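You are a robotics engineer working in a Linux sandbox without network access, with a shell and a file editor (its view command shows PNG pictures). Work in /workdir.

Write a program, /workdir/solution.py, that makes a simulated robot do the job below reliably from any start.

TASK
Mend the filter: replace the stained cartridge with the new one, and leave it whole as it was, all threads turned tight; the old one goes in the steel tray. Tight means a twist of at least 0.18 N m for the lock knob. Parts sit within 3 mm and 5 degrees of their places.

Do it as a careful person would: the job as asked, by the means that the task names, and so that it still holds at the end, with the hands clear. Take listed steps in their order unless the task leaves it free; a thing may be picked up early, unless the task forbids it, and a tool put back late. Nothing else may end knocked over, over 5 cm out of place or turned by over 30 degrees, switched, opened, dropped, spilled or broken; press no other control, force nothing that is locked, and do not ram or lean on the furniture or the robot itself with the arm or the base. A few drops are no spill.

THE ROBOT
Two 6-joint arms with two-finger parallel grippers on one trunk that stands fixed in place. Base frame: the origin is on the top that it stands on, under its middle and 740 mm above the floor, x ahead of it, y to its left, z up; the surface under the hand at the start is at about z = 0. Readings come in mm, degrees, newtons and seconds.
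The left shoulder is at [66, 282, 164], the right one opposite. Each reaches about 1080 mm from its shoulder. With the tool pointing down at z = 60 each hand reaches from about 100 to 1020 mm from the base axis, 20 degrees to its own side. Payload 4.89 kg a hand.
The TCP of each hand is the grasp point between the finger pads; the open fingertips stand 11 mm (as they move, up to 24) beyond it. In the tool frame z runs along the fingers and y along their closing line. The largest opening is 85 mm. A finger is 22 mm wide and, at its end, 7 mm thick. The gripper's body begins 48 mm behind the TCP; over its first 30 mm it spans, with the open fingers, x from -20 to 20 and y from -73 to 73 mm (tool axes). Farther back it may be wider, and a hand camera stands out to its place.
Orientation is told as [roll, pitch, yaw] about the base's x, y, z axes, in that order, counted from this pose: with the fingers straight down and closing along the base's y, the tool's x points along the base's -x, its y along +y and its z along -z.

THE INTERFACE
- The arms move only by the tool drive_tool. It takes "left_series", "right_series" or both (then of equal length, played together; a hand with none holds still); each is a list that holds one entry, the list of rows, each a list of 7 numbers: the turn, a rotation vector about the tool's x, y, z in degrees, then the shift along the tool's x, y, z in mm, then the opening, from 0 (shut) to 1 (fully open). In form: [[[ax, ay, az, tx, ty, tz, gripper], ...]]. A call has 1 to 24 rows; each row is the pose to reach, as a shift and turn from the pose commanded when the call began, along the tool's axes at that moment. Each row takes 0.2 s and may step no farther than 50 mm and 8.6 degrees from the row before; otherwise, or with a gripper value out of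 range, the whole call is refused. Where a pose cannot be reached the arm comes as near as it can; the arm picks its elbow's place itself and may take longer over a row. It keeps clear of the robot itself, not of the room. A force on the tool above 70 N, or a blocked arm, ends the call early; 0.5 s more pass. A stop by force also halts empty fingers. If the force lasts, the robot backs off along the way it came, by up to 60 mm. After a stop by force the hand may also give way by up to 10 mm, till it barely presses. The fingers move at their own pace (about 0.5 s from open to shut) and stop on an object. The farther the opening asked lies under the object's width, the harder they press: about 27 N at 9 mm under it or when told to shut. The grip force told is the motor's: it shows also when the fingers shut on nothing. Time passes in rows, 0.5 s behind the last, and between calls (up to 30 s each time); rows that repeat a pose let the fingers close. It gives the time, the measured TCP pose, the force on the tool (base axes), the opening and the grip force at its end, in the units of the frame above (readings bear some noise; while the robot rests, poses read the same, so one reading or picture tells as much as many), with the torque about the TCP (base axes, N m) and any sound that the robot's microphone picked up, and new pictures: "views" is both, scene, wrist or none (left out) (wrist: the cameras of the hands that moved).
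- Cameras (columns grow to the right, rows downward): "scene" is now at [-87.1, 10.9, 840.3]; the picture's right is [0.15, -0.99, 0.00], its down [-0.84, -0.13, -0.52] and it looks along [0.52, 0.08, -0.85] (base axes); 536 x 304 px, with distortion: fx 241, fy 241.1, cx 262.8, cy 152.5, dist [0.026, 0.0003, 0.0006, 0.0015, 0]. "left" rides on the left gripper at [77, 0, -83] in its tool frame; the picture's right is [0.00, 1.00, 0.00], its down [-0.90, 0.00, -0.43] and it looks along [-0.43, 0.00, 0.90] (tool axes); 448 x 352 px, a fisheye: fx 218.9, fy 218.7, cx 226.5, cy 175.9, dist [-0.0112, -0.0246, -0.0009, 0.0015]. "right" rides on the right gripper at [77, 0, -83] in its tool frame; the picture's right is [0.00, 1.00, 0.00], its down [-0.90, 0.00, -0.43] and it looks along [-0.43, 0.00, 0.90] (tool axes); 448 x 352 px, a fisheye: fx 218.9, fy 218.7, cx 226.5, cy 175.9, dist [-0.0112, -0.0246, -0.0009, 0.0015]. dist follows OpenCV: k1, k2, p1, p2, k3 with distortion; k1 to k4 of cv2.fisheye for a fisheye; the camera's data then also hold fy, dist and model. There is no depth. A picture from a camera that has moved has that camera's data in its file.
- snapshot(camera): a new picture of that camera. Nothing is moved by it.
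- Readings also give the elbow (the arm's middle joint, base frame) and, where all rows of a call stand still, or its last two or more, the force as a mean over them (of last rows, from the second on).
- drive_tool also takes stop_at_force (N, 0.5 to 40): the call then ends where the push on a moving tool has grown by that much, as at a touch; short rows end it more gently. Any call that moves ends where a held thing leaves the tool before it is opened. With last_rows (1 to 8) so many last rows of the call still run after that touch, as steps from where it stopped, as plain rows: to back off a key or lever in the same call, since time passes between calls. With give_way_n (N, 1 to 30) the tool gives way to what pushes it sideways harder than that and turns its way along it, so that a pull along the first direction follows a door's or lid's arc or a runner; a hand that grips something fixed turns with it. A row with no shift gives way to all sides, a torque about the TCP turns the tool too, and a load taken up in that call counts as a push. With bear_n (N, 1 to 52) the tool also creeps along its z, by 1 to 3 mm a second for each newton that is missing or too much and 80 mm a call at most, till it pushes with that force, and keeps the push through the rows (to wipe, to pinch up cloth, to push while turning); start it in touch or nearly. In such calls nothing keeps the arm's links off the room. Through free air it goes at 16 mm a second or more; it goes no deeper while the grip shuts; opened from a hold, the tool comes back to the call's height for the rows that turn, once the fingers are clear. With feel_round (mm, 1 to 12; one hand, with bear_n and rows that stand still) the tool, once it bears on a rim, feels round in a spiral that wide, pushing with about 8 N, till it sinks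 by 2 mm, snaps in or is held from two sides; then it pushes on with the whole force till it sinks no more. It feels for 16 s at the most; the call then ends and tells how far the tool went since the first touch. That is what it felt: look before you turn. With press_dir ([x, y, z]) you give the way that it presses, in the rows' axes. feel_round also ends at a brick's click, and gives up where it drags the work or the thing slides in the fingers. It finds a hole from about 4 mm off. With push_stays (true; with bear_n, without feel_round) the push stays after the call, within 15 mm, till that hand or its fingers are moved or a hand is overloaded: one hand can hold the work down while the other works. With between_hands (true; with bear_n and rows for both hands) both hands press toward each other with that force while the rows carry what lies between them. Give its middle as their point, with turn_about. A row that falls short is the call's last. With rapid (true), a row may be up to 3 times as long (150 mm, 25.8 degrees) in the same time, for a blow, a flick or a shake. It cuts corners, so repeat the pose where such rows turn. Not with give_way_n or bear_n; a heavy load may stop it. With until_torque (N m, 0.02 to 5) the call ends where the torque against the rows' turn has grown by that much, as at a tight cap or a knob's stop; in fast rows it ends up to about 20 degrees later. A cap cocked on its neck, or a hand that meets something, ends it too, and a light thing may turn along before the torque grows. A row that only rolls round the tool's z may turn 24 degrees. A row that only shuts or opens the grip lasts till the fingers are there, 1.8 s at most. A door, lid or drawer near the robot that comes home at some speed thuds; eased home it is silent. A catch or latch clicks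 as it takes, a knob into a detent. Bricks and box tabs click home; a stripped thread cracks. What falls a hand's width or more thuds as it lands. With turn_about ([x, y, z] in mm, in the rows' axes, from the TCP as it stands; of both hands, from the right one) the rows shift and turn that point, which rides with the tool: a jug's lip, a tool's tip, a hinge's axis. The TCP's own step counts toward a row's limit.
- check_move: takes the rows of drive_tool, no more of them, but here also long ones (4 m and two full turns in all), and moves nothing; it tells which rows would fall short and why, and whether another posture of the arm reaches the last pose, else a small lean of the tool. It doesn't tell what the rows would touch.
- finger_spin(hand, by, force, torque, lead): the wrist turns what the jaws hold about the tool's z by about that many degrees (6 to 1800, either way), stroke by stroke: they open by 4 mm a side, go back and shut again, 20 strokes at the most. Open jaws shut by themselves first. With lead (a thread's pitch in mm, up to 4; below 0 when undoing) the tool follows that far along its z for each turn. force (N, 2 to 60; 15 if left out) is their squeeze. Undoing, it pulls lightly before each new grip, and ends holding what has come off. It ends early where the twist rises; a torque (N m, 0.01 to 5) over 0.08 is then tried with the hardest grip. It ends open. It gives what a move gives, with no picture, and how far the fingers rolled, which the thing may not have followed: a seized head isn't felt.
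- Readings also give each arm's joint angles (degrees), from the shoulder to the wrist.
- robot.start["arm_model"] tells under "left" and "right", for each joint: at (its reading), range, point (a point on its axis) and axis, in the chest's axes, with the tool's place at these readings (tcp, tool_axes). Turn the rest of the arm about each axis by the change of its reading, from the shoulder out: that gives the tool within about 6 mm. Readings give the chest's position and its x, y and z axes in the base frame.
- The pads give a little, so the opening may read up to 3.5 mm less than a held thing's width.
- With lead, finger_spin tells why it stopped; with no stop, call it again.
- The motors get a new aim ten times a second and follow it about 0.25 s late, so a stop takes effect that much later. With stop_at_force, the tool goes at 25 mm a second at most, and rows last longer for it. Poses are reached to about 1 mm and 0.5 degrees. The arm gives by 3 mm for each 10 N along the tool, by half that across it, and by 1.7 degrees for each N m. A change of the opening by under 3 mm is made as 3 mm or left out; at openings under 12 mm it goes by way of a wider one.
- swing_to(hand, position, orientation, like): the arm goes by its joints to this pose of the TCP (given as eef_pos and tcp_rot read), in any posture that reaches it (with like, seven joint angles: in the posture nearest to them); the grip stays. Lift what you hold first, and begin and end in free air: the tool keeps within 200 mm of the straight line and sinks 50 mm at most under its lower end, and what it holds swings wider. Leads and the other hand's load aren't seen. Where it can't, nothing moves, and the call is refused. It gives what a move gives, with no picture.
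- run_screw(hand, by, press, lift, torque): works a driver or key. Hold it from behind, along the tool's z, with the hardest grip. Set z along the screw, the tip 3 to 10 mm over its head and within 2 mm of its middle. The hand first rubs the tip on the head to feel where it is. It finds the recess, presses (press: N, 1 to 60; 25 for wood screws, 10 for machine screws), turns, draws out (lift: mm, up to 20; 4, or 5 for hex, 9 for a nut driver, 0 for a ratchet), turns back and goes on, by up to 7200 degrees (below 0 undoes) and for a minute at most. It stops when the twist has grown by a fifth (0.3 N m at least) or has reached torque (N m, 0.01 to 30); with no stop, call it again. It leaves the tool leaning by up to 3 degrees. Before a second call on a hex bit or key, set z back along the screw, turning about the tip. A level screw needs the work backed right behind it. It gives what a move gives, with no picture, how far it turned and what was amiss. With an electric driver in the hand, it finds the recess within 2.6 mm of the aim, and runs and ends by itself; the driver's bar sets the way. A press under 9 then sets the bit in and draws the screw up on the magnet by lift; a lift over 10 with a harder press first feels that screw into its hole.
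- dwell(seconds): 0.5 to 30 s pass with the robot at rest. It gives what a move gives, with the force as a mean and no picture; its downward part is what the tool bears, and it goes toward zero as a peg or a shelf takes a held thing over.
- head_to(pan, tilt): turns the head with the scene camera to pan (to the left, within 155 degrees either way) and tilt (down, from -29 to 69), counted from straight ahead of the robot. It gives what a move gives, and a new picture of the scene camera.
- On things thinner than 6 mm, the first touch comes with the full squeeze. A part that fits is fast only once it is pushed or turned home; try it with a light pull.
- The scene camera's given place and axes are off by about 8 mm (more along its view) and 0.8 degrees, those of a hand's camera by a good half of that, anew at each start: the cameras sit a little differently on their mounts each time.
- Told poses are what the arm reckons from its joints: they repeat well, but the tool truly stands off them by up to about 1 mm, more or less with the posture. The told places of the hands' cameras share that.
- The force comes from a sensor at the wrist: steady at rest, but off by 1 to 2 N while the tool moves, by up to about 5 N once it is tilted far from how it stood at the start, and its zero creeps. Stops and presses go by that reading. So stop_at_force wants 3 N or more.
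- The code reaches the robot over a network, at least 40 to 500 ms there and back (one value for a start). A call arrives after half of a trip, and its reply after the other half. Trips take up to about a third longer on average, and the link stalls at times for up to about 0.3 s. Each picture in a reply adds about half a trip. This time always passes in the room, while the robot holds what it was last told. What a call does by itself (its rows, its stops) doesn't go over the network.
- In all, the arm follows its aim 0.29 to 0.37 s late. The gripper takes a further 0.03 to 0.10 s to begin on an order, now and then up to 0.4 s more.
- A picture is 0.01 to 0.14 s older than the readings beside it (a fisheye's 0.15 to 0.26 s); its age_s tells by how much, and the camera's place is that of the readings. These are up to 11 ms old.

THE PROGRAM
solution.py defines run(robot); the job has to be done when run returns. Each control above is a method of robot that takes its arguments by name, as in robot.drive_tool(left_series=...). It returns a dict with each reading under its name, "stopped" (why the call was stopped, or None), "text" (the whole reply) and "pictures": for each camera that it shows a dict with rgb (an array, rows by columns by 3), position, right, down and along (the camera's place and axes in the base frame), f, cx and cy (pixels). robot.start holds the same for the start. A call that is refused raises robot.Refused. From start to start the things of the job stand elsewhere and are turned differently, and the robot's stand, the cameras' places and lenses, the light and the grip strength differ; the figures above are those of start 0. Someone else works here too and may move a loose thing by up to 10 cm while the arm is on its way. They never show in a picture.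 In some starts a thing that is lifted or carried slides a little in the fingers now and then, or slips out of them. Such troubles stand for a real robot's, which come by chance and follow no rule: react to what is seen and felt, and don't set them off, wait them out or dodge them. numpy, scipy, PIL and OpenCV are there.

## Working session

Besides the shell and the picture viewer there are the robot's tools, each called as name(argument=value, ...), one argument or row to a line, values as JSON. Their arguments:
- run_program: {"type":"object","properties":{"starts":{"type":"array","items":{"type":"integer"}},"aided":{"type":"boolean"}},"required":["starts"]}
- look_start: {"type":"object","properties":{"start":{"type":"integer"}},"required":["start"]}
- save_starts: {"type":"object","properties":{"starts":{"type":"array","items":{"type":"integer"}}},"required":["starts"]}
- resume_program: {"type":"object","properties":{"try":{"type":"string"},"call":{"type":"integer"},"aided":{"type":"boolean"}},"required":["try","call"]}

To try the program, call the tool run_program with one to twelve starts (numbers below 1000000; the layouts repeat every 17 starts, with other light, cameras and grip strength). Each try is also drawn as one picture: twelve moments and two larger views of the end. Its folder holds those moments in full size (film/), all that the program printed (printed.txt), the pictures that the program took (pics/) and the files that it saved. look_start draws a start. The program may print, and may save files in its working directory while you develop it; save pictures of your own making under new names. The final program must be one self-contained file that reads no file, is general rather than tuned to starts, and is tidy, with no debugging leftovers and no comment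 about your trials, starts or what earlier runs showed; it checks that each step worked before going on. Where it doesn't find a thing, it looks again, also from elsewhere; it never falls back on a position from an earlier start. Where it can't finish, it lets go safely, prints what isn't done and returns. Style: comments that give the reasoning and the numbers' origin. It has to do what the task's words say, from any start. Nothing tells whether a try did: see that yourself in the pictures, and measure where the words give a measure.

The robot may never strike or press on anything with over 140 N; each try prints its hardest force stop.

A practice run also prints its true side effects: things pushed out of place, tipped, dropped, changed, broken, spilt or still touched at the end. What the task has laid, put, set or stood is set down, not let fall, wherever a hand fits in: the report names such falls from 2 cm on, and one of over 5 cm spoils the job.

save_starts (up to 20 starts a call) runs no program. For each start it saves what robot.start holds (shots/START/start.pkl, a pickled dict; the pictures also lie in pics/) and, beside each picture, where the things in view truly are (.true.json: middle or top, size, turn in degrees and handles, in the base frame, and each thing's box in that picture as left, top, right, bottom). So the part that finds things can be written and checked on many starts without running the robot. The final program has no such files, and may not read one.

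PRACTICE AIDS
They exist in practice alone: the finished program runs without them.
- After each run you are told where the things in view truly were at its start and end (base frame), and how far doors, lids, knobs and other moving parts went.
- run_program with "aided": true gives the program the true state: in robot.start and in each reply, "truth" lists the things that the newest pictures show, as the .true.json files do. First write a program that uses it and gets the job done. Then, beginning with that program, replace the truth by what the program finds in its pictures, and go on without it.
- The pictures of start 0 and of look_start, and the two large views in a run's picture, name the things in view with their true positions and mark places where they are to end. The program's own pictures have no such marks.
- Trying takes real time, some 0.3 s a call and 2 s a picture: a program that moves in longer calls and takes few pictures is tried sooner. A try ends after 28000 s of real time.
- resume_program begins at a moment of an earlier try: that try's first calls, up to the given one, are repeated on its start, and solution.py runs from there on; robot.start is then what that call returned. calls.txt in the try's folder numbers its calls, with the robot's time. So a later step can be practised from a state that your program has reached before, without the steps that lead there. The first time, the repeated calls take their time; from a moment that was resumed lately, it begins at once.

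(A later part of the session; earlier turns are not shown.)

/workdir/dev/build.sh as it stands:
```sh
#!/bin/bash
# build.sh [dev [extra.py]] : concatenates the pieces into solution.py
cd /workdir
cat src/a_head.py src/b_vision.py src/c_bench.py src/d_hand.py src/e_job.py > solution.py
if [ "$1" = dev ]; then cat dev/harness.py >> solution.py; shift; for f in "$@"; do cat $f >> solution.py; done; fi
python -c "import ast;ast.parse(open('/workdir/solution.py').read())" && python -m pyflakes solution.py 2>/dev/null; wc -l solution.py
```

View /workdir/runs/037_start108/film.png

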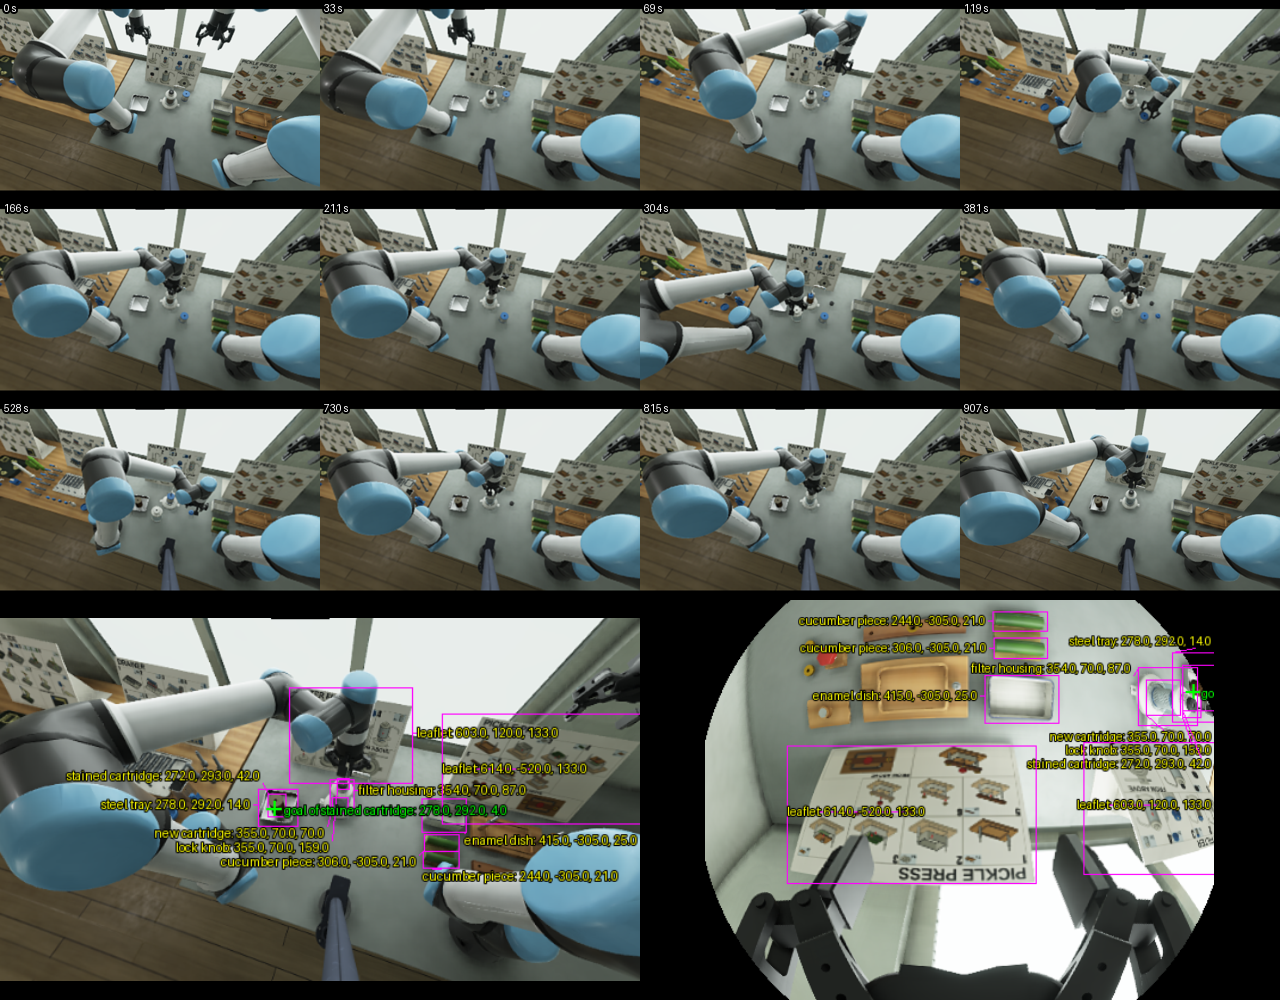

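run_program(
  starts=[109,110,111,112,113,114,115,116,117,118,119,120],
)

```text
start 109: the program ran to its end; ended at 653 s after 302 calls; force stops 0; side effects: none; picture: runs/038_start109/film.png
truly, at the start (base frame, mm): new cartridge middle [299.0, 299.0, 38.0], turned -179.0 degrees; filter housing middle [305.0, 470.0, 87.0], turned -90.0 degrees; sealing collar middle [305.0, 470.0, 116.0], turned -90.0 degrees; lock knob middle [305.0, 470.0, 159.0], turned -90.0 degrees; stained cartridge middle [305.0, 470.0, 70.0], turned -90.0 degrees; filter scrap top [250.0, 659.0, 4.0], turned -92.0 degrees; chopstick cup middle [180.0, 1070.0, 40.0], turned -90.0 degrees; cup peg middle [270.0, 1075.0, 48.0], turned 90.0 degrees; cup peg middle [335.0, 1075.0, 48.0], turned 90.0 degrees; cup peg middle [270.0, 1000.0, 48.0], turned 90.0 degrees; cup divider middle [150.0, 985.0, 47.0], turned -90.0 degrees; scourer dish middle [80.0, 1075.0, 14.0], turned 90.0 degrees; cup peg middle [335.0, 1000.0, 48.0], turned 90.0 degrees; leaflet middle [514.0, 1280.0, 133.0], turned -90.0 degrees; leaflet middle [564.0, -120.0, 133.0], turned -90.0 degrees; enamel dish middle [365.0, 95.0, 25.0], turned -90.0 degrees
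truly, at the end (base frame, mm): new cartridge middle [305.0, 470.0, 70.0], turned -179.0 degrees; filter housing middle [305.0, 470.0, 87.0], turned -90.0 degrees; lock knob middle [305.0, 470.0, 159.0], turned 146.0 degrees; stained cartridge middle [245.0, 659.0, 42.0], turned -90.0 degrees; filter scrap top [250.0, 659.0, 4.0], turned -92.0 degrees; leaflet middle [512.0, 425.0, 133.0], turned -88.0 degrees; steel tray middle [250.0, 659.0, 14.0], turned -92.0 degrees; leaflet middle [564.0, -120.0, 133.0], turned -90.0 degrees; cucumber piece middle [256.0, 95.0, 21.0], turned -90.0 degrees; enamel dish middle [365.0, 95.0, 25.0], turned -90.0 degrees; press frame middle [345.0, -120.0, 62.0], turned -90.0 degrees; cucumber piece middle [194.0, 95.0, 21.0], turned -90.0 degrees
Done: the filter is whole and tight, with the new cartridge in it and the old one in the tray.

start 110: the program ran to its end; ended at 684 s after 310 calls; force stops 0; side effects: none; picture: runs/038_start110/film.png
truly, at the start (base frame, mm): new cartridge middle [409.0, -83.0, 38.0], turned -59.0 degrees; filter housing middle [355.0, 70.0, 87.0], turned -90.0 degrees; lock knob middle [355.0, 70.0, 159.0], turned -90.0 degrees; stained cartridge middle [355.0, 70.0, 70.0], turned -90.0 degrees; filter scrap top [349.0, 300.0, 4.0], turned -120.0 degrees; leaflet middle [570.0, 103.0, 133.0], turned -92.0 degrees; enamel dish middle [415.0, -305.0, 25.0], turned -90.0 degrees; steel tray middle [349.0, 300.0, 14.0], turned -120.0 degrees
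truly, at the end (base frame, mm): new cartridge middle [355.0, 70.0, 69.0], turned -89.0 degrees; filter housing middle [355.0, 71.0, 87.0], turned -90.0 degrees; lock knob middle [355.0, 70.0, 159.0], turned -132.0 degrees; stained cartridge middle [346.0, 304.0, 42.0], turned -90.0 degrees; filter scrap top [349.0, 300.0, 4.0], turned -120.0 degrees; leaflet middle [570.0, 103.0, 133.0], turned -92.0 degrees; steel tray middle [349.0, 300.0, 14.0], turned -120.0 degrees; leaflet middle [614.0, -520.0, 133.0], turned -90.0 degrees; enamel dish middle [415.0, -305.0, 25.0], turned -90.0 degrees; press frame middle [395.0, -520.0, 62.0], turned -90.0 degrees; cucumber piece middle [306.0, -305.0, 21.0], turned -90.0 degrees; cucumber piece middle [244.0, -305.0, 21.0], turned -90.0 degrees
Done: the filter is whole and tight, with the new cartridge in it and the old one in the tray.

start 111: the program ran to its end; ended at 646 s after 302 calls; force stops 0; side effects: none; picture: runs/038_start111/film.png
truly, at the start (base frame, mm): new cartridge middle [440.0, -77.0, 38.0], turned -98.0 degrees; filter housing middle [355.0, 70.0, 87.0], turned -90.0 degrees; lock knob middle [355.0, 70.0, 159.0], turned -90.0 degrees; stained cartridge middle [355.0, 70.0, 70.0], turned -90.0 degrees; filter scrap top [213.0, 180.0, 4.0], turned -116.0 degrees; leaflet middle [591.0, 184.0, 133.0], turned -87.0 degrees; enamel dish middle [415.0, -305.0, 25.0], turned -90.0 degrees
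truly, at the end (base frame, mm): new cartridge middle [355.0, 70.0, 70.0], turned -172.0 degrees; filter housing middle [354.0, 70.0, 87.0], turned -91.0 degrees; lock knob middle [355.0, 70.0, 159.0], turned -129.0 degrees; stained cartridge middle [213.0, 180.0, 42.0], turned -90.0 degrees; filter scrap top [213.0, 180.0, 4.0], turned -116.0 degrees; steel tray middle [213.0, 180.0, 14.0], turned -116.0 degrees; leaflet middle [591.0, 184.0, 133.0], turned -87.0 degrees; leaflet middle [614.0, -520.0, 133.0], turned -90.0 degrees; enamel dish middle [415.0, -305.0, 25.0], turned -90.0 degrees; press frame middle [395.0, -520.0, 62.0], turned -90.0 degrees; cucumber piece middle [306.0, -305.0, 21.0], turned -90.0 degrees; cucumber piece middle [244.0, -305.0, 21.0], turned -90.0 degrees
Done: the filter is whole and tight, with the new cartridge in it and the old one in the tray.

start 112: the program ran to its end; ended at 670 s after 345 calls; force stops 0; side effects: none; picture: runs/038_start112/film.png
truly, at the start (base frame, mm): new cartridge middle [240.0, 7.0, 38.0], turned 75.0 degrees; filter housing middle [355.0, 70.0, 87.0], turned -90.0 degrees; lock knob middle [355.0, 70.0, 159.0], turned -90.0 degrees; stained cartridge middle [355.0, 70.0, 70.0], turned -90.0 degrees; filter scrap top [283.0, 245.0, 4.0], turned -73.0 degrees; leaflet middle [568.0, 3.0, 133.0], turned -84.0 degrees; cup peg middle [385.0, 600.0, 48.0], turned 90.0 degrees; cup peg middle [385.0, 675.0, 48.0], turned 90.0 degrees
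truly, at the end (base frame, mm): new cartridge middle [355.0, 70.0, 70.0], turned 76.0 degrees; filter housing middle [355.0, 70.0, 87.0], turned -90.0 degrees; lock knob middle [355.0, 70.0, 159.0], turned -111.0 degrees; stained cartridge middle [279.0, 247.0, 42.0], turned -90.0 degrees; filter scrap top [283.0, 245.0, 4.0], turned -73.0 degrees; leaflet middle [568.0, 3.0, 133.0], turned -84.0 degrees; steel tray middle [283.0, 245.0, 14.0], turned -73.0 degrees; leaflet middle [614.0, -520.0, 133.0], turned -90.0 degrees; enamel dish middle [415.0, -305.0, 25.0], turned -90.0 degrees; press frame middle [395.0, -520.0, 62.0], turned -90.0 degrees; cucumber piece middle [306.0, -305.0, 21.0], turned -90.0 degrees; cucumber piece middle [244.0, -305.0, 21.0], turned -90.0 degrees
Trying again: the lock knob slipped out of the fingers.
Done: the filter is whole and tight, with the new cartridge in it and the old one in the tray.

start 113: the program ran to its end; ended at 798 s after 366 calls; force stops 0; side effects: none; picture: runs/038_start113/film.png
truly, at the start (base frame, mm): new cartridge middle [260.0, -134.0, 38.0], turned 174.0 degrees; filter housing middle [355.0, 70.0, 87.0], turned -90.0 degrees; lock knob middle [355.0, 70.0, 159.0], turned -90.0 degrees; stained cartridge middle [355.0, 70.0, 70.0], turned -90.0 degrees; filter scrap top [348.0, 296.0, 4.0], turned -106.0 degrees; leaflet middle [604.0, 29.0, 133.0], turned -95.0 degrees; cup peg middle [385.0, 600.0, 48.0], turned 90.0 degrees; steel tray middle [348.0, 296.0, 14.0], turned -106.0 degrees; enamel dish middle [415.0, -305.0, 25.0], turned -90.0 degrees
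truly, at the end (base frame, mm): new cartridge middle [354.0, 70.0, 70.0], turned 174.0 degrees; filter housing middle [354.0, 70.0, 87.0], turned -90.0 degrees; lock knob middle [355.0, 70.0, 159.0], turned -164.0 degrees; stained cartridge middle [345.0, 301.0, 42.0], turned -96.0 degrees; filter scrap top [348.0, 296.0, 4.0], turned -106.0 degrees; leaflet middle [604.0, 29.0, 133.0], turned -95.0 degrees; steel tray middle [348.0, 296.0, 14.0], turned -106.0 degrees; leaflet middle [614.0, -520.0, 133.0], turned -90.0 degrees; enamel dish middle [415.0, -305.0, 25.0], turned -90.0 degrees; press frame middle [395.0, -520.0, 62.0], turned -90.0 degrees; cucumber piece middle [306.0, -305.0, 21.0], turned -90.0 degrees; cucumber piece middle [244.0, -305.0, 21.0], turned -90.0 degrees
Trying again: the lock knob slipped out of the fingers.
Trying again: the lock knob slipped out of the fingers.
Done: the filter is whole and tight, with the new cartridge in it and the old one in the tray.

start 114: the program ran to its end; ended at 615 s after 307 calls; force stops 0; side effects: none; picture: runs/038_start114/film.png
truly, at the start (base frame, mm): new cartridge middle [279.0, -79.0, 38.0], turned 43.0 degrees; filter housing middle [355.0, 70.0, 87.0], turned -90.0 degrees; lock knob middle [355.0, 70.0, 159.0], turned -90.0 degrees; stained cartridge middle [355.0, 70.0, 70.0], turned -90.0 degrees; filter scrap top [263.0, 280.0, 4.0], turned -75.0 degrees; leaflet middle [572.0, 24.0, 133.0], turned -99.0 degrees; enamel dish middle [415.0, -305.0, 25.0], turned -90.0 degrees; cucumber piece middle [306.0, -305.0, 21.0], turned -90.0 degrees
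truly, at the end (base frame, mm): new cartridge middle [355.0, 69.0, 70.0], turned 44.0 degrees; filter housing middle [355.0, 70.0, 87.0], turned -91.0 degrees; lock knob middle [355.0, 70.0, 159.0], turned -138.0 degrees; stained cartridge middle [262.0, 280.0, 42.0], turned -90.0 degrees; filter scrap top [263.0, 280.0, 4.0], turned -75.0 degrees; leaflet middle [572.0, 24.0, 133.0], turned -99.0 degrees; steel tray middle [263.0, 280.0, 14.0], turned -75.0 degrees; leaflet middle [614.0, -520.0, 133.0], turned -90.0 degrees; enamel dish middle [415.0, -305.0, 25.0], turned -90.0 degrees; press frame middle [395.0, -520.0, 62.0], turned -90.0 degrees; cucumber piece middle [306.0, -305.0, 21.0], turned -90.0 degrees; cucumber piece middle [244.0, -305.0, 21.0], turned -90.0 degrees
Done: the filter is whole and tight, with the new cartridge in it and the old one in the tray.

start 115: the program ran to its end; ended at 691 s after 381 calls; force stops 0; side effects: none; picture: runs/038_start115/film.png
truly, at the start (base frame, mm): new cartridge middle [220.0, 316.0, 38.0], turned 166.0 degrees; filter housing middle [305.0, 470.0, 87.0], turned -90.0 degrees; sealing collar middle [305.0, 470.0, 116.0], turned -90.0 degrees; lock knob middle [305.0, 470.0, 159.0], turned -90.0 degrees; stained cartridge middle [305.0, 470.0, 70.0], turned -90.0 degrees; filter scrap top [263.0, 671.0, 4.0], turned -55.0 degrees; chopstick cup middle [180.0, 1070.0, 40.0], turned -90.0 degrees; cup peg middle [270.0, 1075.0, 48.0], turned 90.0 degrees; cup peg middle [335.0, 1075.0, 48.0], turned 90.0 degrees; cup peg middle [270.0, 1000.0, 48.0], turned 90.0 degrees; cup divider middle [150.0, 985.0, 47.0], turned -90.0 degrees; scourer dish middle [80.0, 1075.0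, 14.0], turned 90.0 degrees; cup peg middle [335.0, 1000.0, 48.0], turned 90.0 degrees; enamel dish middle [365.0, 95.0, 25.0], turned -90.0 degrees; cucumber piece middle [256.0, 95.0, 21.0], turned -90.0 degrees; leaflet middle [564.0, -120.0, 133.0], turned -90.0 degrees
truly, at the end (base frame, mm): new cartridge middle [305.0, 471.0, 70.0], turned 69.0 degrees; filter housing middle [305.0, 469.0, 87.0], turned -88.0 degrees; lock knob middle [305.0, 470.0, 159.0], turned -178.0 degrees; stained cartridge middle [259.0, 672.0, 42.0], turned -90.0 degrees; filter scrap top [263.0, 671.0, 4.0], turned -55.0 degrees; leaflet middle [528.0, 611.0, 133.0], turned -82.0 degrees; steel tray middle [263.0, 671.0, 14.0], turned -55.0 degrees; leaflet middle [564.0, -120.0, 133.0], turned -90.0 degrees; press frame middle [345.0, -120.0, 62.0], turned -90.0 degrees; enamel dish middle [365.0, 95.0, 25.0], turned -90.0 degrees; cucumber piece middle [256.0, 95.0, 21.0], turned -90.0 degrees; cucumber piece middle [194.0, 95.0, 21.0], turned -90.0 degrees; yoke bar middle [210.0, -120.0, 8.0], turned -90.0 degrees; bamboo board middle [225.0, 95.0, 5.0], turned -90.0 degrees
Trying again: the housing slipped out of the fingers.
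Done: the filter is whole and tight, with the new cartridge in it and the old one in the tray.

start 116: the program ran to its end; ended at 600 s after 306 calls; force stops 0; side effects: none; picture: runs/038_start116/film.png
truly, at the start (base frame, mm): new cartridge middle [325.0, -196.0, 38.0], turned -90.0 degrees; filter housing middle [355.0, 70.0, 87.0], turned -90.0 degrees; lock knob middle [355.0, 70.0, 159.0], turned -90.0 degrees; stained cartridge middle [355.0, 70.0, 70.0], turned -90.0 degrees; filter scrap top [217.0, 167.0, 4.0], turned -94.0 degrees; leaflet middle [571.0, 19.0, 133.0], turned -91.0 degrees
truly, at the end (base frame, mm): new cartridge middle [356.0, 70.0, 70.0], turned -15.0 degrees; filter housing middle [355.0, 70.0, 87.0], turned -90.0 degrees; lock knob middle [355.0, 70.0, 159.0], turned -141.0 degrees; stained cartridge middle [213.0, 169.0, 42.0], turned -90.0 degrees; filter scrap top [217.0, 167.0, 4.0], turned -94.0 degrees; leaflet middle [571.0, 19.0, 133.0], turned -91.0 degrees; steel tray middle [217.0, 167.0, 14.0], turned -94.0 degrees; leaflet middle [614.0, -520.0, 133.0], turned -90.0 degrees; enamel dish middle [415.0, -305.0, 25.0], turned -90.0 degrees; press frame middle [395.0, -520.0, 62.0], turned -90.0 degrees; cucumber piece middle [306.0, -305.0, 21.0], turned -90.0 degrees; cucumber piece middle [244.0, -305.0, 21.0], turned -90.0 degrees
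Done: the filter is whole and tight, with the new cartridge in it and the old one in the tray.

start 117: the program ran to its end; ended at 642 s after 312 calls; force stops 0; side effects: none; picture: runs/038_start117/film.png
truly, at the start (base frame, mm): new cartridge middle [351.0, -66.0, 38.0], turned -72.0 degrees; filter housing middle [355.0, 70.0, 87.0], turned -90.0 degrees; lock knob middle [355.0, 70.0, 159.0], turned -90.0 degrees; stained cartridge middle [355.0, 70.0, 70.0], turned -90.0 degrees; filter scrap top [318.0, 220.0, 4.0], turned -80.0 degrees; leaflet middle [566.0, 171.0, 133.0], turned -88.0 degrees; enamel dish middle [415.0, -305.0, 25.0], turned -90.0 degrees; cucumber piece middle [306.0, -305.0, 21.0], turned -90.0 degrees
truly, at the end (base frame, mm): new cartridge middle [355.0, 69.0, 70.0], turned -72.0 degrees; filter housing middle [355.0, 70.0, 87.0], turned -90.0 degrees; lock knob middle [355.0, 70.0, 159.0], turned -136.0 degrees; stained cartridge middle [318.0, 220.0, 42.0], turned -90.0 degrees; filter scrap top [318.0, 220.0, 4.0], turned -80.0 degrees; leaflet middle [566.0, 171.0, 133.0], turned -88.0 degrees; steel tray middle [318.0, 220.0, 14.0], turned -80.0 degrees; leaflet middle [614.0, -520.0, 133.0], turned -90.0 degrees; enamel dish middle [415.0, -305.0, 25.0], turned -90.0 degrees; press frame middle [395.0, -520.0, 62.0], turned -90.0 degrees; cucumber piece middle [306.0, -305.0, 21.0], turned -90.0 degrees; yoke bar middle [260.0, -520.0, 8.0], turned -90.0 degrees; cucumber piece middle [244.0, -305.0, 21.0], turned -90.0 degrees; bamboo board middle [275.0, -305.0, 5.0], turned -90.0 degrees
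Done: the filter is whole and tight, with the new cartridge in it and the old one in the tray.

start 118: the program ran to its end; ended at 644 s after 313 calls; force stops 0; side effects: none; picture: runs/038_start118/film.png
truly, at the start (base frame, mm): new cartridge middle [363.0, -61.0, 38.0], turned -48.0 degrees; filter housing middle [355.0, 70.0, 87.0], turned -90.0 degrees; lock knob middle [355.0, 70.0, 159.0], turned -90.0 degrees; stained cartridge middle [355.0, 70.0, 70.0], turned -90.0 degrees; filter scrap top [223.0, 186.0, 4.0], turned -87.0 degrees; cup peg middle [385.0, 600.0, 48.0], turned 90.0 degrees; leaflet middle [598.0, 94.0, 133.0], turned -87.0 degrees; cup peg middle [320.0, 600.0, 48.0], turned 90.0 degrees; enamel dish middle [415.0, -305.0, 25.0], turned -90.0 degrees; cup peg middle [385.0, 675.0, 48.0], turned 90.0 degrees
truly, at the end (base frame, mm): new cartridge middle [355.0, 70.0, 70.0], turned -17.0 degrees; filter housing middle [355.0, 70.0, 87.0], turned -90.0 degrees; lock knob middle [355.0, 70.0, 159.0], turned -141.0 degrees; stained cartridge middle [222.0, 183.0, 42.0], turned -90.0 degrees; filter scrap top [223.0, 186.0, 4.0], turned -87.0 degrees; leaflet middle [598.0, 94.0, 133.0], turned -87.0 degrees; steel tray middle [223.0, 186.0, 14.0], turned -87.0 degrees; leaflet middle [614.0, -520.0, 133.0], turned -90.0 degrees; enamel dish middle [415.0, -305.0, 25.0], turned -90.0 degrees; press frame middle [395.0, -520.0, 62.0], turned -90.0 degrees; cucumber piece middle [306.0, -305.0, 21.0], turned -90.0 degrees; cucumber piece middle [244.0, -305.0, 21.0], turned -90.0 degrees
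Done: the filter is whole and tight, with the new cartridge in it and the old one in the tray.

start 119: the program ran to its end; ended at 621 s after 307 calls; force stops 0; side effects: none; picture: runs/038_start119/film.png
truly, at the start (base frame, mm): new cartridge middle [388.0, -69.0, 38.0], turned 160.0 degrees; filter housing middle [355.0, 70.0, 87.0], turned -90.0 degrees; lock knob middle [355.0, 70.0, 159.0], turned -90.0 degrees; stained cartridge middle [355.0, 70.0, 70.0], turned -90.0 degrees; filter scrap top [415.0, 242.0, 4.0], turned -86.0 degrees; steel tray middle [415.0, 242.0, 14.0], turned -86.0 degrees; leaflet middle [600.0, 51.0, 133.0], turned -89.0 degrees
truly, at the end (base frame, mm): new cartridge middle [355.0, 69.0, 70.0], turned 144.0 degrees; filter housing middle [355.0, 70.0, 87.0], turned -90.0 degrees; lock knob middle [355.0, 70.0, 159.0], turned -136.0 degrees; stained cartridge middle [418.0, 241.0, 42.0], turned -90.0 degrees; filter scrap top [415.0, 242.0, 4.0], turned -86.0 degrees; leaflet middle [600.0, 51.0, 133.0], turned -89.0 degrees; steel tray middle [415.0, 242.0, 14.0], turned -86.0 degrees; leaflet middle [614.0, -520.0, 133.0], turned -90.0 degrees; enamel dish middle [415.0, -305.0, 25.0], turned -90.0 degrees; press frame middle [395.0, -520.0, 62.0], turned -90.0 degrees; cucumber piece middle [306.0, -305.0, 21.0], turned -90.0 degrees; cucumber piece middle [244.0, -305.0, 21.0], turned -90.0 degrees
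Done: the filter is whole and tight, with the new cartridge in it and the old one in the tray.

start 120: the program ran to its end; ended at 1885 s after 885 calls; force stops 0; side effects: none; picture: runs/038_start120/film.png
truly, at the start (base frame, mm): new cartridge middle [207.0, 19.0, 38.0], turned 9.0 degrees; filter housing middle [355.0, 70.0, 87.0], turned -90.0 degrees; lock knob middle [355.0, 70.0, 159.0], turned -90.0 degrees; stained cartridge middle [355.0, 70.0, 70.0], turned -90.0 degrees; filter scrap top [339.0, 294.0, 4.0], turned -83.0 degrees; leaflet middle [569.0, 208.0, 133.0], turned -93.0 degrees; cup peg middle [385.0, 600.0, 48.0], turned 90.0 degrees; cup peg middle [385.0, 675.0, 48.0], turned 90.0 degrees; cup peg middle [320.0, 600.0, 48.0], turned 90.0 degrees
truly, at the end (base frame, mm): new cartridge middle [355.0, 70.0, 69.0], turned 85.0 degrees; filter housing middle [202.0, 144.0, 38.0], turned 117.0 degrees; sealing collar middle [355.0, 70.0, 116.0], turned -89.0 degrees; lock knob middle [279.0, -75.0, 9.0], turned -112.0 degrees; stained cartridge middle [335.0, 292.0, 42.0], turned -90.0 degrees; filter scrap top [339.0, 294.0, 4.0], turned -83.0 degrees; steel tray middle [339.0, 294.0, 14.0], turned -83.0 degrees; leaflet middle [569.0, 208.0, 133.0], turned -93.0 degrees; leaflet middle [614.0, -520.0, 133.0], turned -90.0 degrees
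Trying again: the new cartridge slipped out of the fingers.
Trying again: the housing slipped out of the fingers.
Stopped: the housing can't be stood up. Not done: put on the housing; screw the lock knob tight.
```

View /workdir/runs/038_start120/film.png

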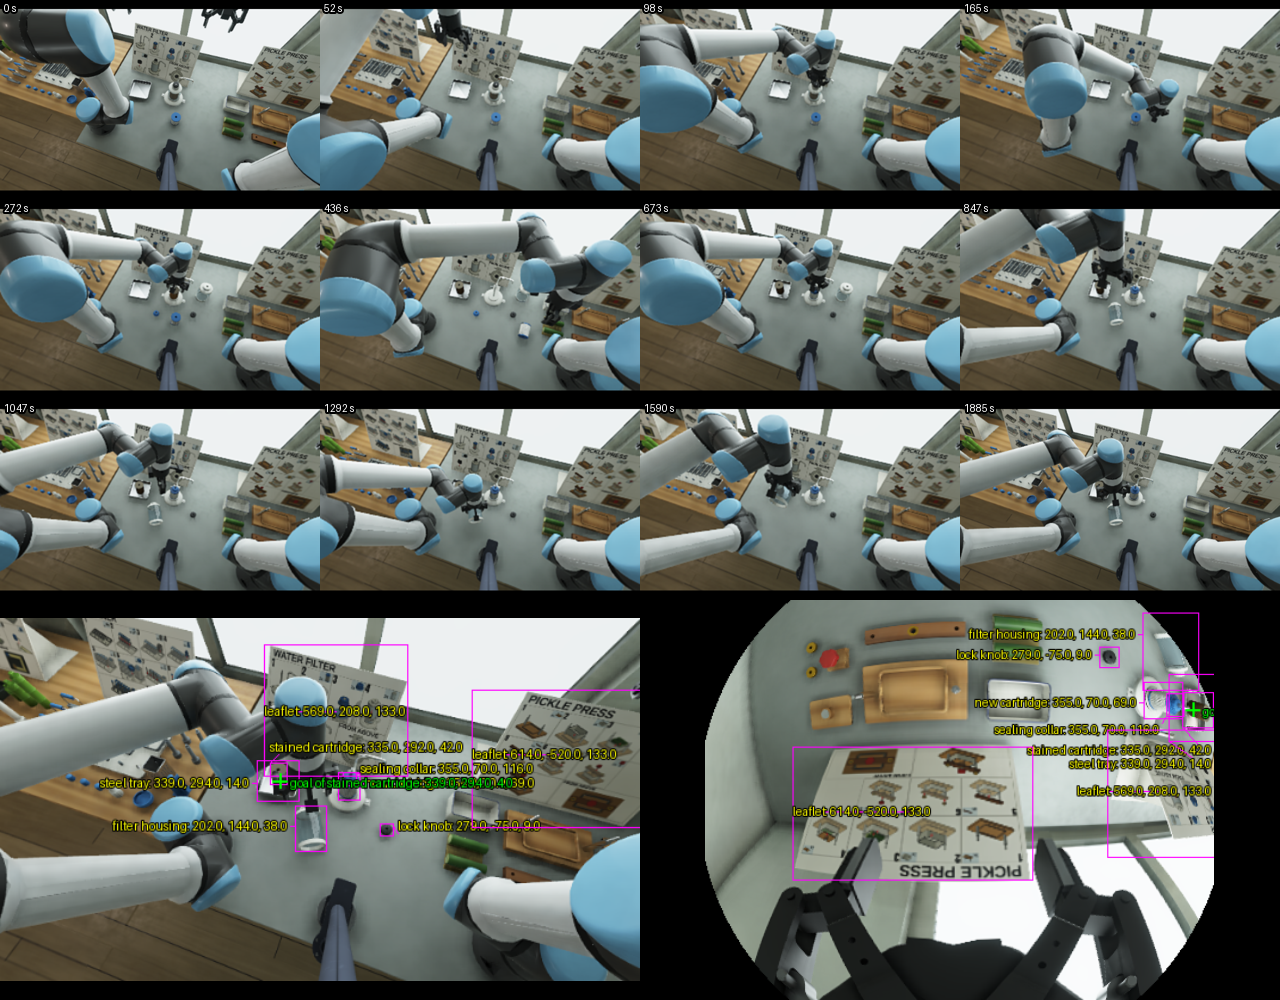

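```bash
cd /workdir; cat dev/harness.py; cat dev/pm.py; ls runs/038_start120/pics | grep png | tr '\n' ' '; echo; awk '{print $4}' runs/038_start120/calls.txt | sort | uniq -c
```

```text
# ======================================================================= development harness
import pickle as _pk, sys as _sys, time as _time, builtins as _bi
np.set_printoptions(precision=2, suppress=True, linewidth=200)
def _log(*a):
    with open('log.txt', 'a') as f: _bi.print(*a, file=f)
def print(*a):
    _bi.print(*a); _log('PRINT', *a)
_SKIP = {'drive', '<genexpr>', '_w', 'call', '<lambda>', '<listcomp>', 'attempt', 'run', '_chain', 'move', 'to_height'}
def _chain():
    f, out = _sys._getframe(1), []
    while f and f.f_code.co_name != 'run':
        if f.f_code.co_name not in _SKIP: out.append(f.f_code.co_name)
        f = f.f_back
    return '/'.join(out[::-1])
def _fmt(v):
    if isinstance(v, Part): return v.name
    if isinstance(v, (View, Grid, Job, Hand, Calibration, Bench)): return ''
    if isinstance(v, Pose): return f'Pose({v.place},{v.yaw:.0f},{v.lean:.0f},{v.opening:.0f})'
    if isinstance(v, np.ndarray) and v.size > 12: return f'<{len(v)}>'
    if isinstance(v, (list, tuple)): return '[' + ' '.join(x for x in map(_fmt, v) if x) + ']'
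    if isinstance(v, (float, np.floating)): return f'{v:.2f}'
    if callable(v): return ''
    return str(v)
def _trace(fn):
    def _w(*a, **k):
        r = fn(*a, **k); _log('   #', fn.__name__, _fmt(a), '->', _fmt(r)); return r
    _w.__name__ = fn.__name__
    return _w
for _n in 'fit_hole fit_knob find_upright find_tray spout_bearing find_lying'.split(): globals()[_n] = _trace(globals()[_n])
Job.plan = _trace(Job.plan); Job.note = _trace(Job.note)
def _after(cls, name, what):
    fn = getattr(cls, name)
    def _w(self, *a, **k):
        r = fn(self, *a, **k); _log('   ##', name, _fmt(a), what(self, *a), _fmt(r)); return r
    setattr(cls, name, _w)
_after(Calibration, 'solve', lambda s: f'{s.mount} {[_fmt(v) for v in s.marks.values()]} n={len(s.sightings)}')
_after(Job, 'centre_on_knob', lambda s: s.axis)
_after(Job, 'feel_for', lambda s, p: _fmt(s.on_rod.get(p, np.nan) - p.seat))
_after(Job, 'close_in', lambda s, *a: _fmt(s.off_centre))
_after(Job, 'on_its_head', lambda s, p: _tr(p))
_s0 = Job.search
def _search(self, part, near):
    for m, u in _s0(self, part, near):
        print('  found', part.name[:9], np.round(m), None if u is None else np.round(u, 1), _tr(part)); yield m, u
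Job.search = _search
_after(Job, 'tighten', lambda s: s.hand.twist)
_after(Job, 'survey', lambda s: _pk.dump((s.bench.rest, s.bench.grid.xy, list(s.bench.things.values())), open('bench.pk', 'wb')))
_NAMES = ('lock knob', 'filter housing', 'sealing collar', 'stained cartridge', 'new cartridge', 'steel tray')
HOOK = None
_TRUTH = {}
def _tr(part):
    t = next((t for n, t in _TRUTH.items() if n.endswith(part.name)), None)
    return t and f"TRUE {t['centre']} tilt {t.get('tilt')}"

_JOB = []
_after(Job, '__init__', lambda s, r: _JOB.append(s))
def _held(r, h):
    part = _JOB and _JOB[0].hand.holds
    for t in r.get('truth') or []:
        if part and t['name'].endswith(part.name):
            return f"HELD {part.name.split()[0]} {np.round(np.array(t['centre']) - r[h+'_eef_pos'], 1).tolist()} tilt {t.get('tilt')}"
    return ''
class _Proxy:
    def __init__(s, robot): s._r = robot; s.n = 0; s.calls = 0; s.fake = None; s.start = robot.start; s.Refused = robot.Refused
    def __getattr__(s, name):
        fn = getattr(s._r, name)
        def call(**k):
            where = _chain()
            if HOOK: HOOK(s, name, k, where)
            r = fn(**k); s.calls += 1
            if s.fake: r['stopped'] = s.fake; s.fake = None
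            _TRUTH.update({t['name']: t for t in r.get('truth') or [] if t['name'] in _NAMES})
            h = 'right' if 'right_series' in k or k.get('hand') == 'right' else 'left'
            if name == 'check_move':
                _log(f'{s.calls:4d}', where, r['text'].replace('\n', ' | ')[:110]); return r
            st = r['stopped'] or ''
            if "row's line" in st: st = 'TOUCH'
            more = [l for l in r['text'].split('\n') if l and not l.startswith(('left', 'right', 'chest', 'head', 't:', 'stop', 'pict', 'hardest'))]
            _log(f"{s.calls:4d} {where} t={r['t']} p={r[h+'_eef_pos']} r={r[h+'_tcp_rot']} F={r[h+'_contact_force']} M={r[h+'_moment'][2]} w={r[h+'_grip_width']} {st}", more or '', _held(r, h))
            for cam, pic in (r.get('pictures') or {}).items():
                s.n += 1; tag = f"{s.n:02d}_" + '-'.join(w for w in where.split('/') if w not in ('look', 'picture', 'look_from'))[-30:]
                _pk.dump(dict(pic=pic, p=np.array(r[h+'_eef_pos']), rot=r[h+'_tcp_rot'], w=r[h+'_grip_width'], truth=r.get('truth')), open(tag + '.pkl', 'wb'))
                _log('   PIC', tag, *[f"{t['name'].split()[0]}:{[int(c) for c in t['centre']]}{'/tilt%d' % t['tilt'] if t.get('tilt') else ''}" for t in r.get('truth') or [] if t['name'] in _NAMES])
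            return r
        return call
_run = run
def run(robot):
    _run(_Proxy(robot))
import sys,pickle,glob,numpy as np,cv2
from PIL import Image, ImageDraw
# pm.py out scale cols crop(u0,v0,u1,v1|-) pkls...
out,sc,cols,crop=sys.argv[1],float(sys.argv[2]),int(sys.argv[3]),sys.argv[4]; ims=[]
for f in sys.argv[5:]:
    d=pickle.load(open(f,'rb')); im=Image.fromarray(d['pic']['rgb']).rotate(180)
    if crop!='-': im=im.crop(eval(crop))
    im=im.resize((int(im.width*sc),int(im.height*sc)),Image.LANCZOS)
    ImageDraw.Draw(im).text((3,3),f.replace('runs/','')[-34:],fill=(255,255,0)); ims.append(im)
w=max(i.width for i in ims);h=max(i.height for i in ims)
W=Image.new('RGB',(w*min(cols,len(ims)),h*((len(ims)+cols-1)//cols)))
for k,i in enumerate(ims): W.paste(i,(w*(k%cols),h*(k//cols)))
W.save(out)
000_left.png 000_right.png 000_scene.png 005_left.png 011_left.png 014_left.png 018_left.png 021_left.png 026_left.png 028_left.png 031_left.png 033_left.png 036_left.png 038_left.png 120_left.png 138_left.png 145_left.png 148_left.png 151_left.png 155_left.png 158_left.png 175_left.png 192_left.png 195_left.png 197_left.png 200_left.png 204_left.png 208_left.png 220_left.png 225_left.png 230_left.png 236_left.png 260_left.png 264_left.png 269_left.png 275_left.png 281_left.png 286_left.png 317_left.png 322_left.png 327_left.png 336_left.png 340_left.png 345_left.png 348_left.png 363_left.png 367_left.png 371_left.png 374_left.png 391_left.png 395_left.png 399_left.png 410_left.png 413_left.png 417_left.png 422_left.png 428_left.png 433_left.png 459_left.png 464_left.png 469_left.png 474_left.png 497_left.png 502_left.png 507_left.png 512_left.png 535_left.png 539_left.png 544_left.png 553_left.png 558_left.png 587_left.png 591_left.png 596_left.png 625_left.png 629_left.png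 634_left.png 643_left.png 648_left.png 653_left.png 676_left.png 680_left.png 685_left.png 693_left.png 698_left.png 727_left.png 731_left.png 736_left.png 776_left.png 781_left.png 786_left.png 795_left.png 800_left.png 805_left.png 828_left.png 832_left.png 837_left.png 846_left.png 851_left.png 856_left.png 878_left.png 882_left.png 887_left.png 892_left.png 915_left.png 919_left.png 924_left.png 
    179 check_move
    706 drive_tool
```

```bash
cd /workdir && dev/build.sh dev && ls dev && sed -n 1,60p dev/lietest.py && cat dev/maps.py | head -40; sed -n 480,760p runs/038_start120/calls.txt | awk '{printf "%s:%s%s ", $1,$2,substr($4,1,1)}'
```

```text
1537 solution.py
aided1.py
aided2.py
bm.py
build.sh
cam.py
data.py
flip.py
flip_collect.py
flip_test.py
gfam.py
hang.py
harness.py
leadtest.py
lib0.py
lib1.py
lietest.py
maps.py
mont.py
neck_test.py
neck_test2.py
pm.py
posetest.py
remap.py
room.py
slides.py
slips.py
solution_037_clean.py
tight.py
x_drop.py
x_fell.py
zoom.py
import pickle,glob,numpy as np,re,sys,os,time
from multiprocessing import Pool
exec(''.join(open(f'/workdir/src/{n}.py').read() for n in ['a_head','b_vision','c_bench','d_hand','e_job']))
np.set_printoptions(precision=1,suppress=True)
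PARTS={p.name:p for p in (KNOB,COLLAR,HOUSING,OLD,NEW)}
def bench_of(d,truth,part):
    rest,xy,things=pickle.load(open(d+'/bench.pk','rb'))
    b=Bench(xy[0,0]+[330,520],0); b.rest=rest; b.things={'filter':things[0],'tray':things[1]}
    for t in truth:
        for n,p in PARTS.items():
            if t['name'].endswith(n) and p is not part and t['centre'][2]<66 and not t['tilt']: b.set_part(p,np.array(t['centre'][:2]))
    return b
def one(d):
    L=open(d+'/log.txt').read(); mount=np.array(re.findall(r'## solve \[\] \[(.*?)\]',L)[-1].split(),float)
    pend=[]; out=[]
    for l in L.split('\n'):
        m=re.match(r'   PIC (\S+)',l)
        if m:
            if 'close_views' not in m[1]: pend=[]; far=m[1]
            else: pend.append(m[1])
        m=re.match(r'   # find_lying \[\[\] (.*) <25>\] -> \[(\S+) \[(.*?)\]',l)
        if m:
            part=PARTS[m[1]]
            if os.environ.get("P","") not in part.name: pend=[]; continue
            D=[pickle.load(open(f'{d}/{n}.pkl','rb')) for n in (pend[-3:] + [far])]; pend=[]
            truth=sum([x['truth'] for x in D],[]); b=bench_of(d,truth,part); V=[View(x['pic'],mount) for x in D]
            for v in V: v.known=v.silhouette(b.cylinders(),6)
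            c=np.array(m[3].split(),float)[:2]; T=[t for t in truth if t['name'].endswith(part.name)]
            if T and apart(T[0]['centre'],c)<32: c=np.array(T[0]['centre'][:2])+[3,4]
            s,mid,top=find_lying(V,part,Grid(c-10,c+11,5).xy.reshape(-1,2))
            true=T and apart(T[0]['centre'],c)<32 and 60<T[0]['tilt']<120
            out.append((bool(true),part.name[:7],d[5:],len(V),m[2],round(s,2),(mid-T[0]['centre']) if true else mid,top))
    return out
if __name__=='__main__':
    R=sum(Pool(8).map(one,sum([sorted(glob.glob(a)) for a in sys.argv[1:]],[])),[])
    for r in sorted(R,key=lambda r:(r[1],r[0],r[5])):
        if r[0] or r[5]>0.33: print(*r)
import sys,pickle,numpy as np,re,os
from PIL import Image
exec(''.join(open(f'/workdir/src/{n}.py').read() for n in ['a_head','b_vision']))
# maps.py out cols map:pkl ...
out,cols=sys.argv[1],int(sys.argv[2]); ims=[]
for a in sys.argv[3:]:
    m,f=a.split(':'); import glob; f=glob.glob(f)[0]; v=View(pickle.load(open(f,'rb'))['pic'])
    ims.append(np.vstack([v.rgb[::-1,::-1],np.dstack([getattr(v,m)[::-1,::-1]*255]*3)]).astype(np.uint8))
Image.fromarray(np.hstack(ims)).save(out)
480:1020.0d 481:1020.5c 482:1022.0d 483:1025.4d 484:1026.3d 485:1026.6c 486:1027.7d 487:1031.3d 488:1034.8d 489:1035.7d 490:1036.1c 491:1036.2c 492:1036.2c 493:1046.1c 494:1047.2d 495:1050.8d 496:1054.3d 497:1055.2d 498:1055.4c 499:1056.5d 500:1059.6d 501:1063.0d 502:1063.9d 503:1064.2c 504:1064.3c 505:1064.3c 506:1064.5c 507:1064.6c 508:1064.7c 509:1070.9c 510:1072.0d 511:1074.3d 512:1081.7d 513:1084.0d 514:1085.3d 515:1088.9d 516:1091.1c 517:1091.3c 518:1092.1d 519:1102.6d 520:1103.7d 521:1104.5d 522:1105.7d 523:1108.7d 524:1109.8d 525:1111.1d 526:1112.6d 527:1113.5d 528:1114.7d 529:1116.2d 530:1117.1d 531:1126.6c 532:1127.8d 533:1131.3d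 534:1132.2d 535:1132.5c 536:1133.5d 537:1136.6d 538:1140.0d 539:1140.9d 540:1141.2c 541:1141.2c 542:1141.3c 543:1141.5c 544:1141.6c 545:1141.6c 546:1148.1c 547:1149.2d 548:1151.4d 549:1158.9d 550:1161.2d 551:1163.1d 552:1166.6d 553:1168.4c 554:1168.6c 555:1169.4d 556:1179.7d 557:1180.8d 558:1181.7d 559:1182.8d 560:1186.6d 561:1187.7d 562:1189.0d 563:1190.4d 564:1191.3d 565:1192.6d 566:1194.1d 567:1195.0d 568:1195.5c 569:1197.0d 570:1200.5d 571:1201.3d 572:1201.6c 573:1202.7d 574:1206.4d 575:1209.8d 576:1210.7d 577:1211.1c 578:1211.2c 579:1211.2c 580:1221.5c 581:1222.6d 582:1226.5d 583:1229.9d 584:1230.8d 585:1231.1c 586:1232.2d 587:1235.2d 588:1238.7d 589:1239.6d 590:1239.8c 591:1240.9d 592:1246.2d 593:1249.7d 594:1250.6d 595:1258.8c 596:1259.9d 597:1263.8d 598:1271.3d 599:1273.6d 600:1274.9d 601:1278.3d 602:1280.5c 603:1280.6c 604:1281.5d 605:1291.7d 606:1292.8d 607:1293.7d 608:1294.8d 609:1298.5d 610:1300.0d 611:1301.2d 612:1302.7d 613:1303.6d 614:1304.9d 615:1306.4d 616:1307.3d 617:1307.8c 618:1309.3d 619:1312.8d 620:1313.7d 621:1313.9c 622:1315.0d 623:1318.7d 624:1322.1d 625:1323.0d 626:1323.5c 627:1323.5c 628:1323.6c 629:1333.6c 630:1334.7d 631:1338.4d 632:1341.8d 633:1342.7d 634:1343.0c 635:1344.0d 636:1347.1d 637:1350.6d 638:1351.5d 639:1351.7c 640:1351.8c 641:1351.9c 642:1352.1c 643:1352.2c 644:1352.2c 645:1357.8c 646:1358.9d 647:1361.2d 648:1368.6d 649:1370.9d 650:1372.8d 651:1376.3d 652:1378.5c 653:1378.6c 654:1379.5d 655:1389.8d 656:1390.8d 657:1391.7d 658:1392.9d 659:1396.5d 660:1397.6d 661:1398.9d 662:1400.4d 663:1401.3d 664:1402.6d 665:1404.0d 666:1404.9d 667:1414.9c 668:1416.2d 669:1419.7d 670:1420.6d 671:1420.8c 672:1421.8d 673:1424.9d 674:1428.4d 675:1429.3d 676:1429.5c 677:1429.6c 678:1429.7c 679:1429.9c 680:1430.0c 681:1430.0c 682:1434.7c 683:1435.8d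 684:1438.1d 685:1445.5d 686:1447.8d 687:1449.7d 688:1453.2d 689:1455.7c 690:1455.9c 691:1456.7d 692:1467.0d 693:1468.1d 694:1469.0d 695:1470.2d 696:1473.6d 697:1474.9d 698:1478.1d 699:1481.2c 700:1482.0c 701:1482.2c 702:1483.6d 703:1493.9d 704:1495.0d 705:1495.9d 706:1497.0d 707:1500.7d 708:1501.8d 709:1503.1d 710:1504.6d 711:1505.5d 712:1506.8d 713:1507.7d 714:1508.5d 715:1509.1c 716:1510.6d 717:1514.0d 718:1514.9d 719:1515.2c 720:1516.3d 721:1519.3d 722:1522.8d 723:1523.7d 724:1524.0c 725:1524.2c 726:1524.2c 727:1524.3c 728:1534.0c 729:1535.1d 730:1538.3d 731:1541.9d 732:1542.8d 733:1543.0c 734:1544.1d 735:1547.3d 736:1550.7d 737:1551.6d 738:1552.0c 739:1553.1d 740:1558.4d 741:1561.9d 742:1562.8d 743:1571.1c 744:1572.2d 745:1575.3d 746:1582.7d 747:1585.0d 748:1586.9d 749:1590.4d 750:1591.9c 751:1592.0c 752:1593.5d 753:1603.8d 754:1604.8d 755:1605.7d 756:1606.9d 757:1610.5d 758:1611.6d 759:1612.9d 760:1614.4d 
```

run_program(
  starts=[120],
)

```text
start 120: the program ran to its end; ended at 1337 s after 683 calls; force stops 0; side effects: none; picture: runs/039_start120/film.png
truly, at the start (base frame, mm): new cartridge middle [207.0, 19.0, 38.0], turned 9.0 degrees; filter housing middle [355.0, 70.0, 87.0], turned -90.0 degrees; lock knob middle [355.0, 70.0, 159.0], turned -90.0 degrees; stained cartridge middle [355.0, 70.0, 70.0], turned -90.0 degrees; filter scrap top [339.0, 294.0, 4.0], turned -83.0 degrees; leaflet middle [569.0, 208.0, 133.0], turned -93.0 degrees; cup peg middle [385.0, 600.0, 48.0], turned 90.0 degrees; cup peg middle [385.0, 675.0, 48.0], turned 90.0 degrees; cup peg middle [320.0, 600.0, 48.0], turned 90.0 degrees
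truly, at the end (base frame, mm): new cartridge middle [355.0, 70.0, 70.0], turned 13.0 degrees; filter housing middle [355.0, 71.0, 87.0], turned -116.0 degrees; lock knob middle [355.0, 70.0, 159.0], turned 163.0 degrees; stained cartridge middle [335.0, 295.0, 42.0], turned -90.0 degrees; filter scrap top [339.0, 294.0, 4.0], turned -83.0 degrees; leaflet middle [569.0, 208.0, 133.0], turned -93.0 degrees; steel tray middle [339.0, 294.0, 14.0], turned -83.0 degrees; leaflet middle [614.0, -520.0, 133.0], turned -90.0 degrees; cucumber piece middle [306.0, -305.0, 21.0], turned -90.0 degrees; enamel dish middle [415.0, -305.0, 25.0], turned -90.0 degrees; cucumber piece middle [244.0, -305.0, 21.0], turned -90.0 degrees
Trying again: the lock knob slipped out of the fingers.
  found lock knob [404. -97.   9.] None None
  found lock knob [ 279. -114.    9.] None None
  found lock knob [ 186. -150.   16.] [-0.9 -0.3  0. ] None
  found lock knob [ 197. -147.   16.] [-0.9  0.5  0. ] None
  found lock knob [204. 148.  16.] [0.9 0.3 0. ] None
  found lock knob [ 319. -126.    9.] None None
Trying again: the new cartridge slipped out of the fingers.
Trying again: the housing slipped out of the fingers.
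  found housing [ 425. -112.   63.] None None
Done: the filter is whole and tight, with the new cartridge in it and the old one in the tray.
```

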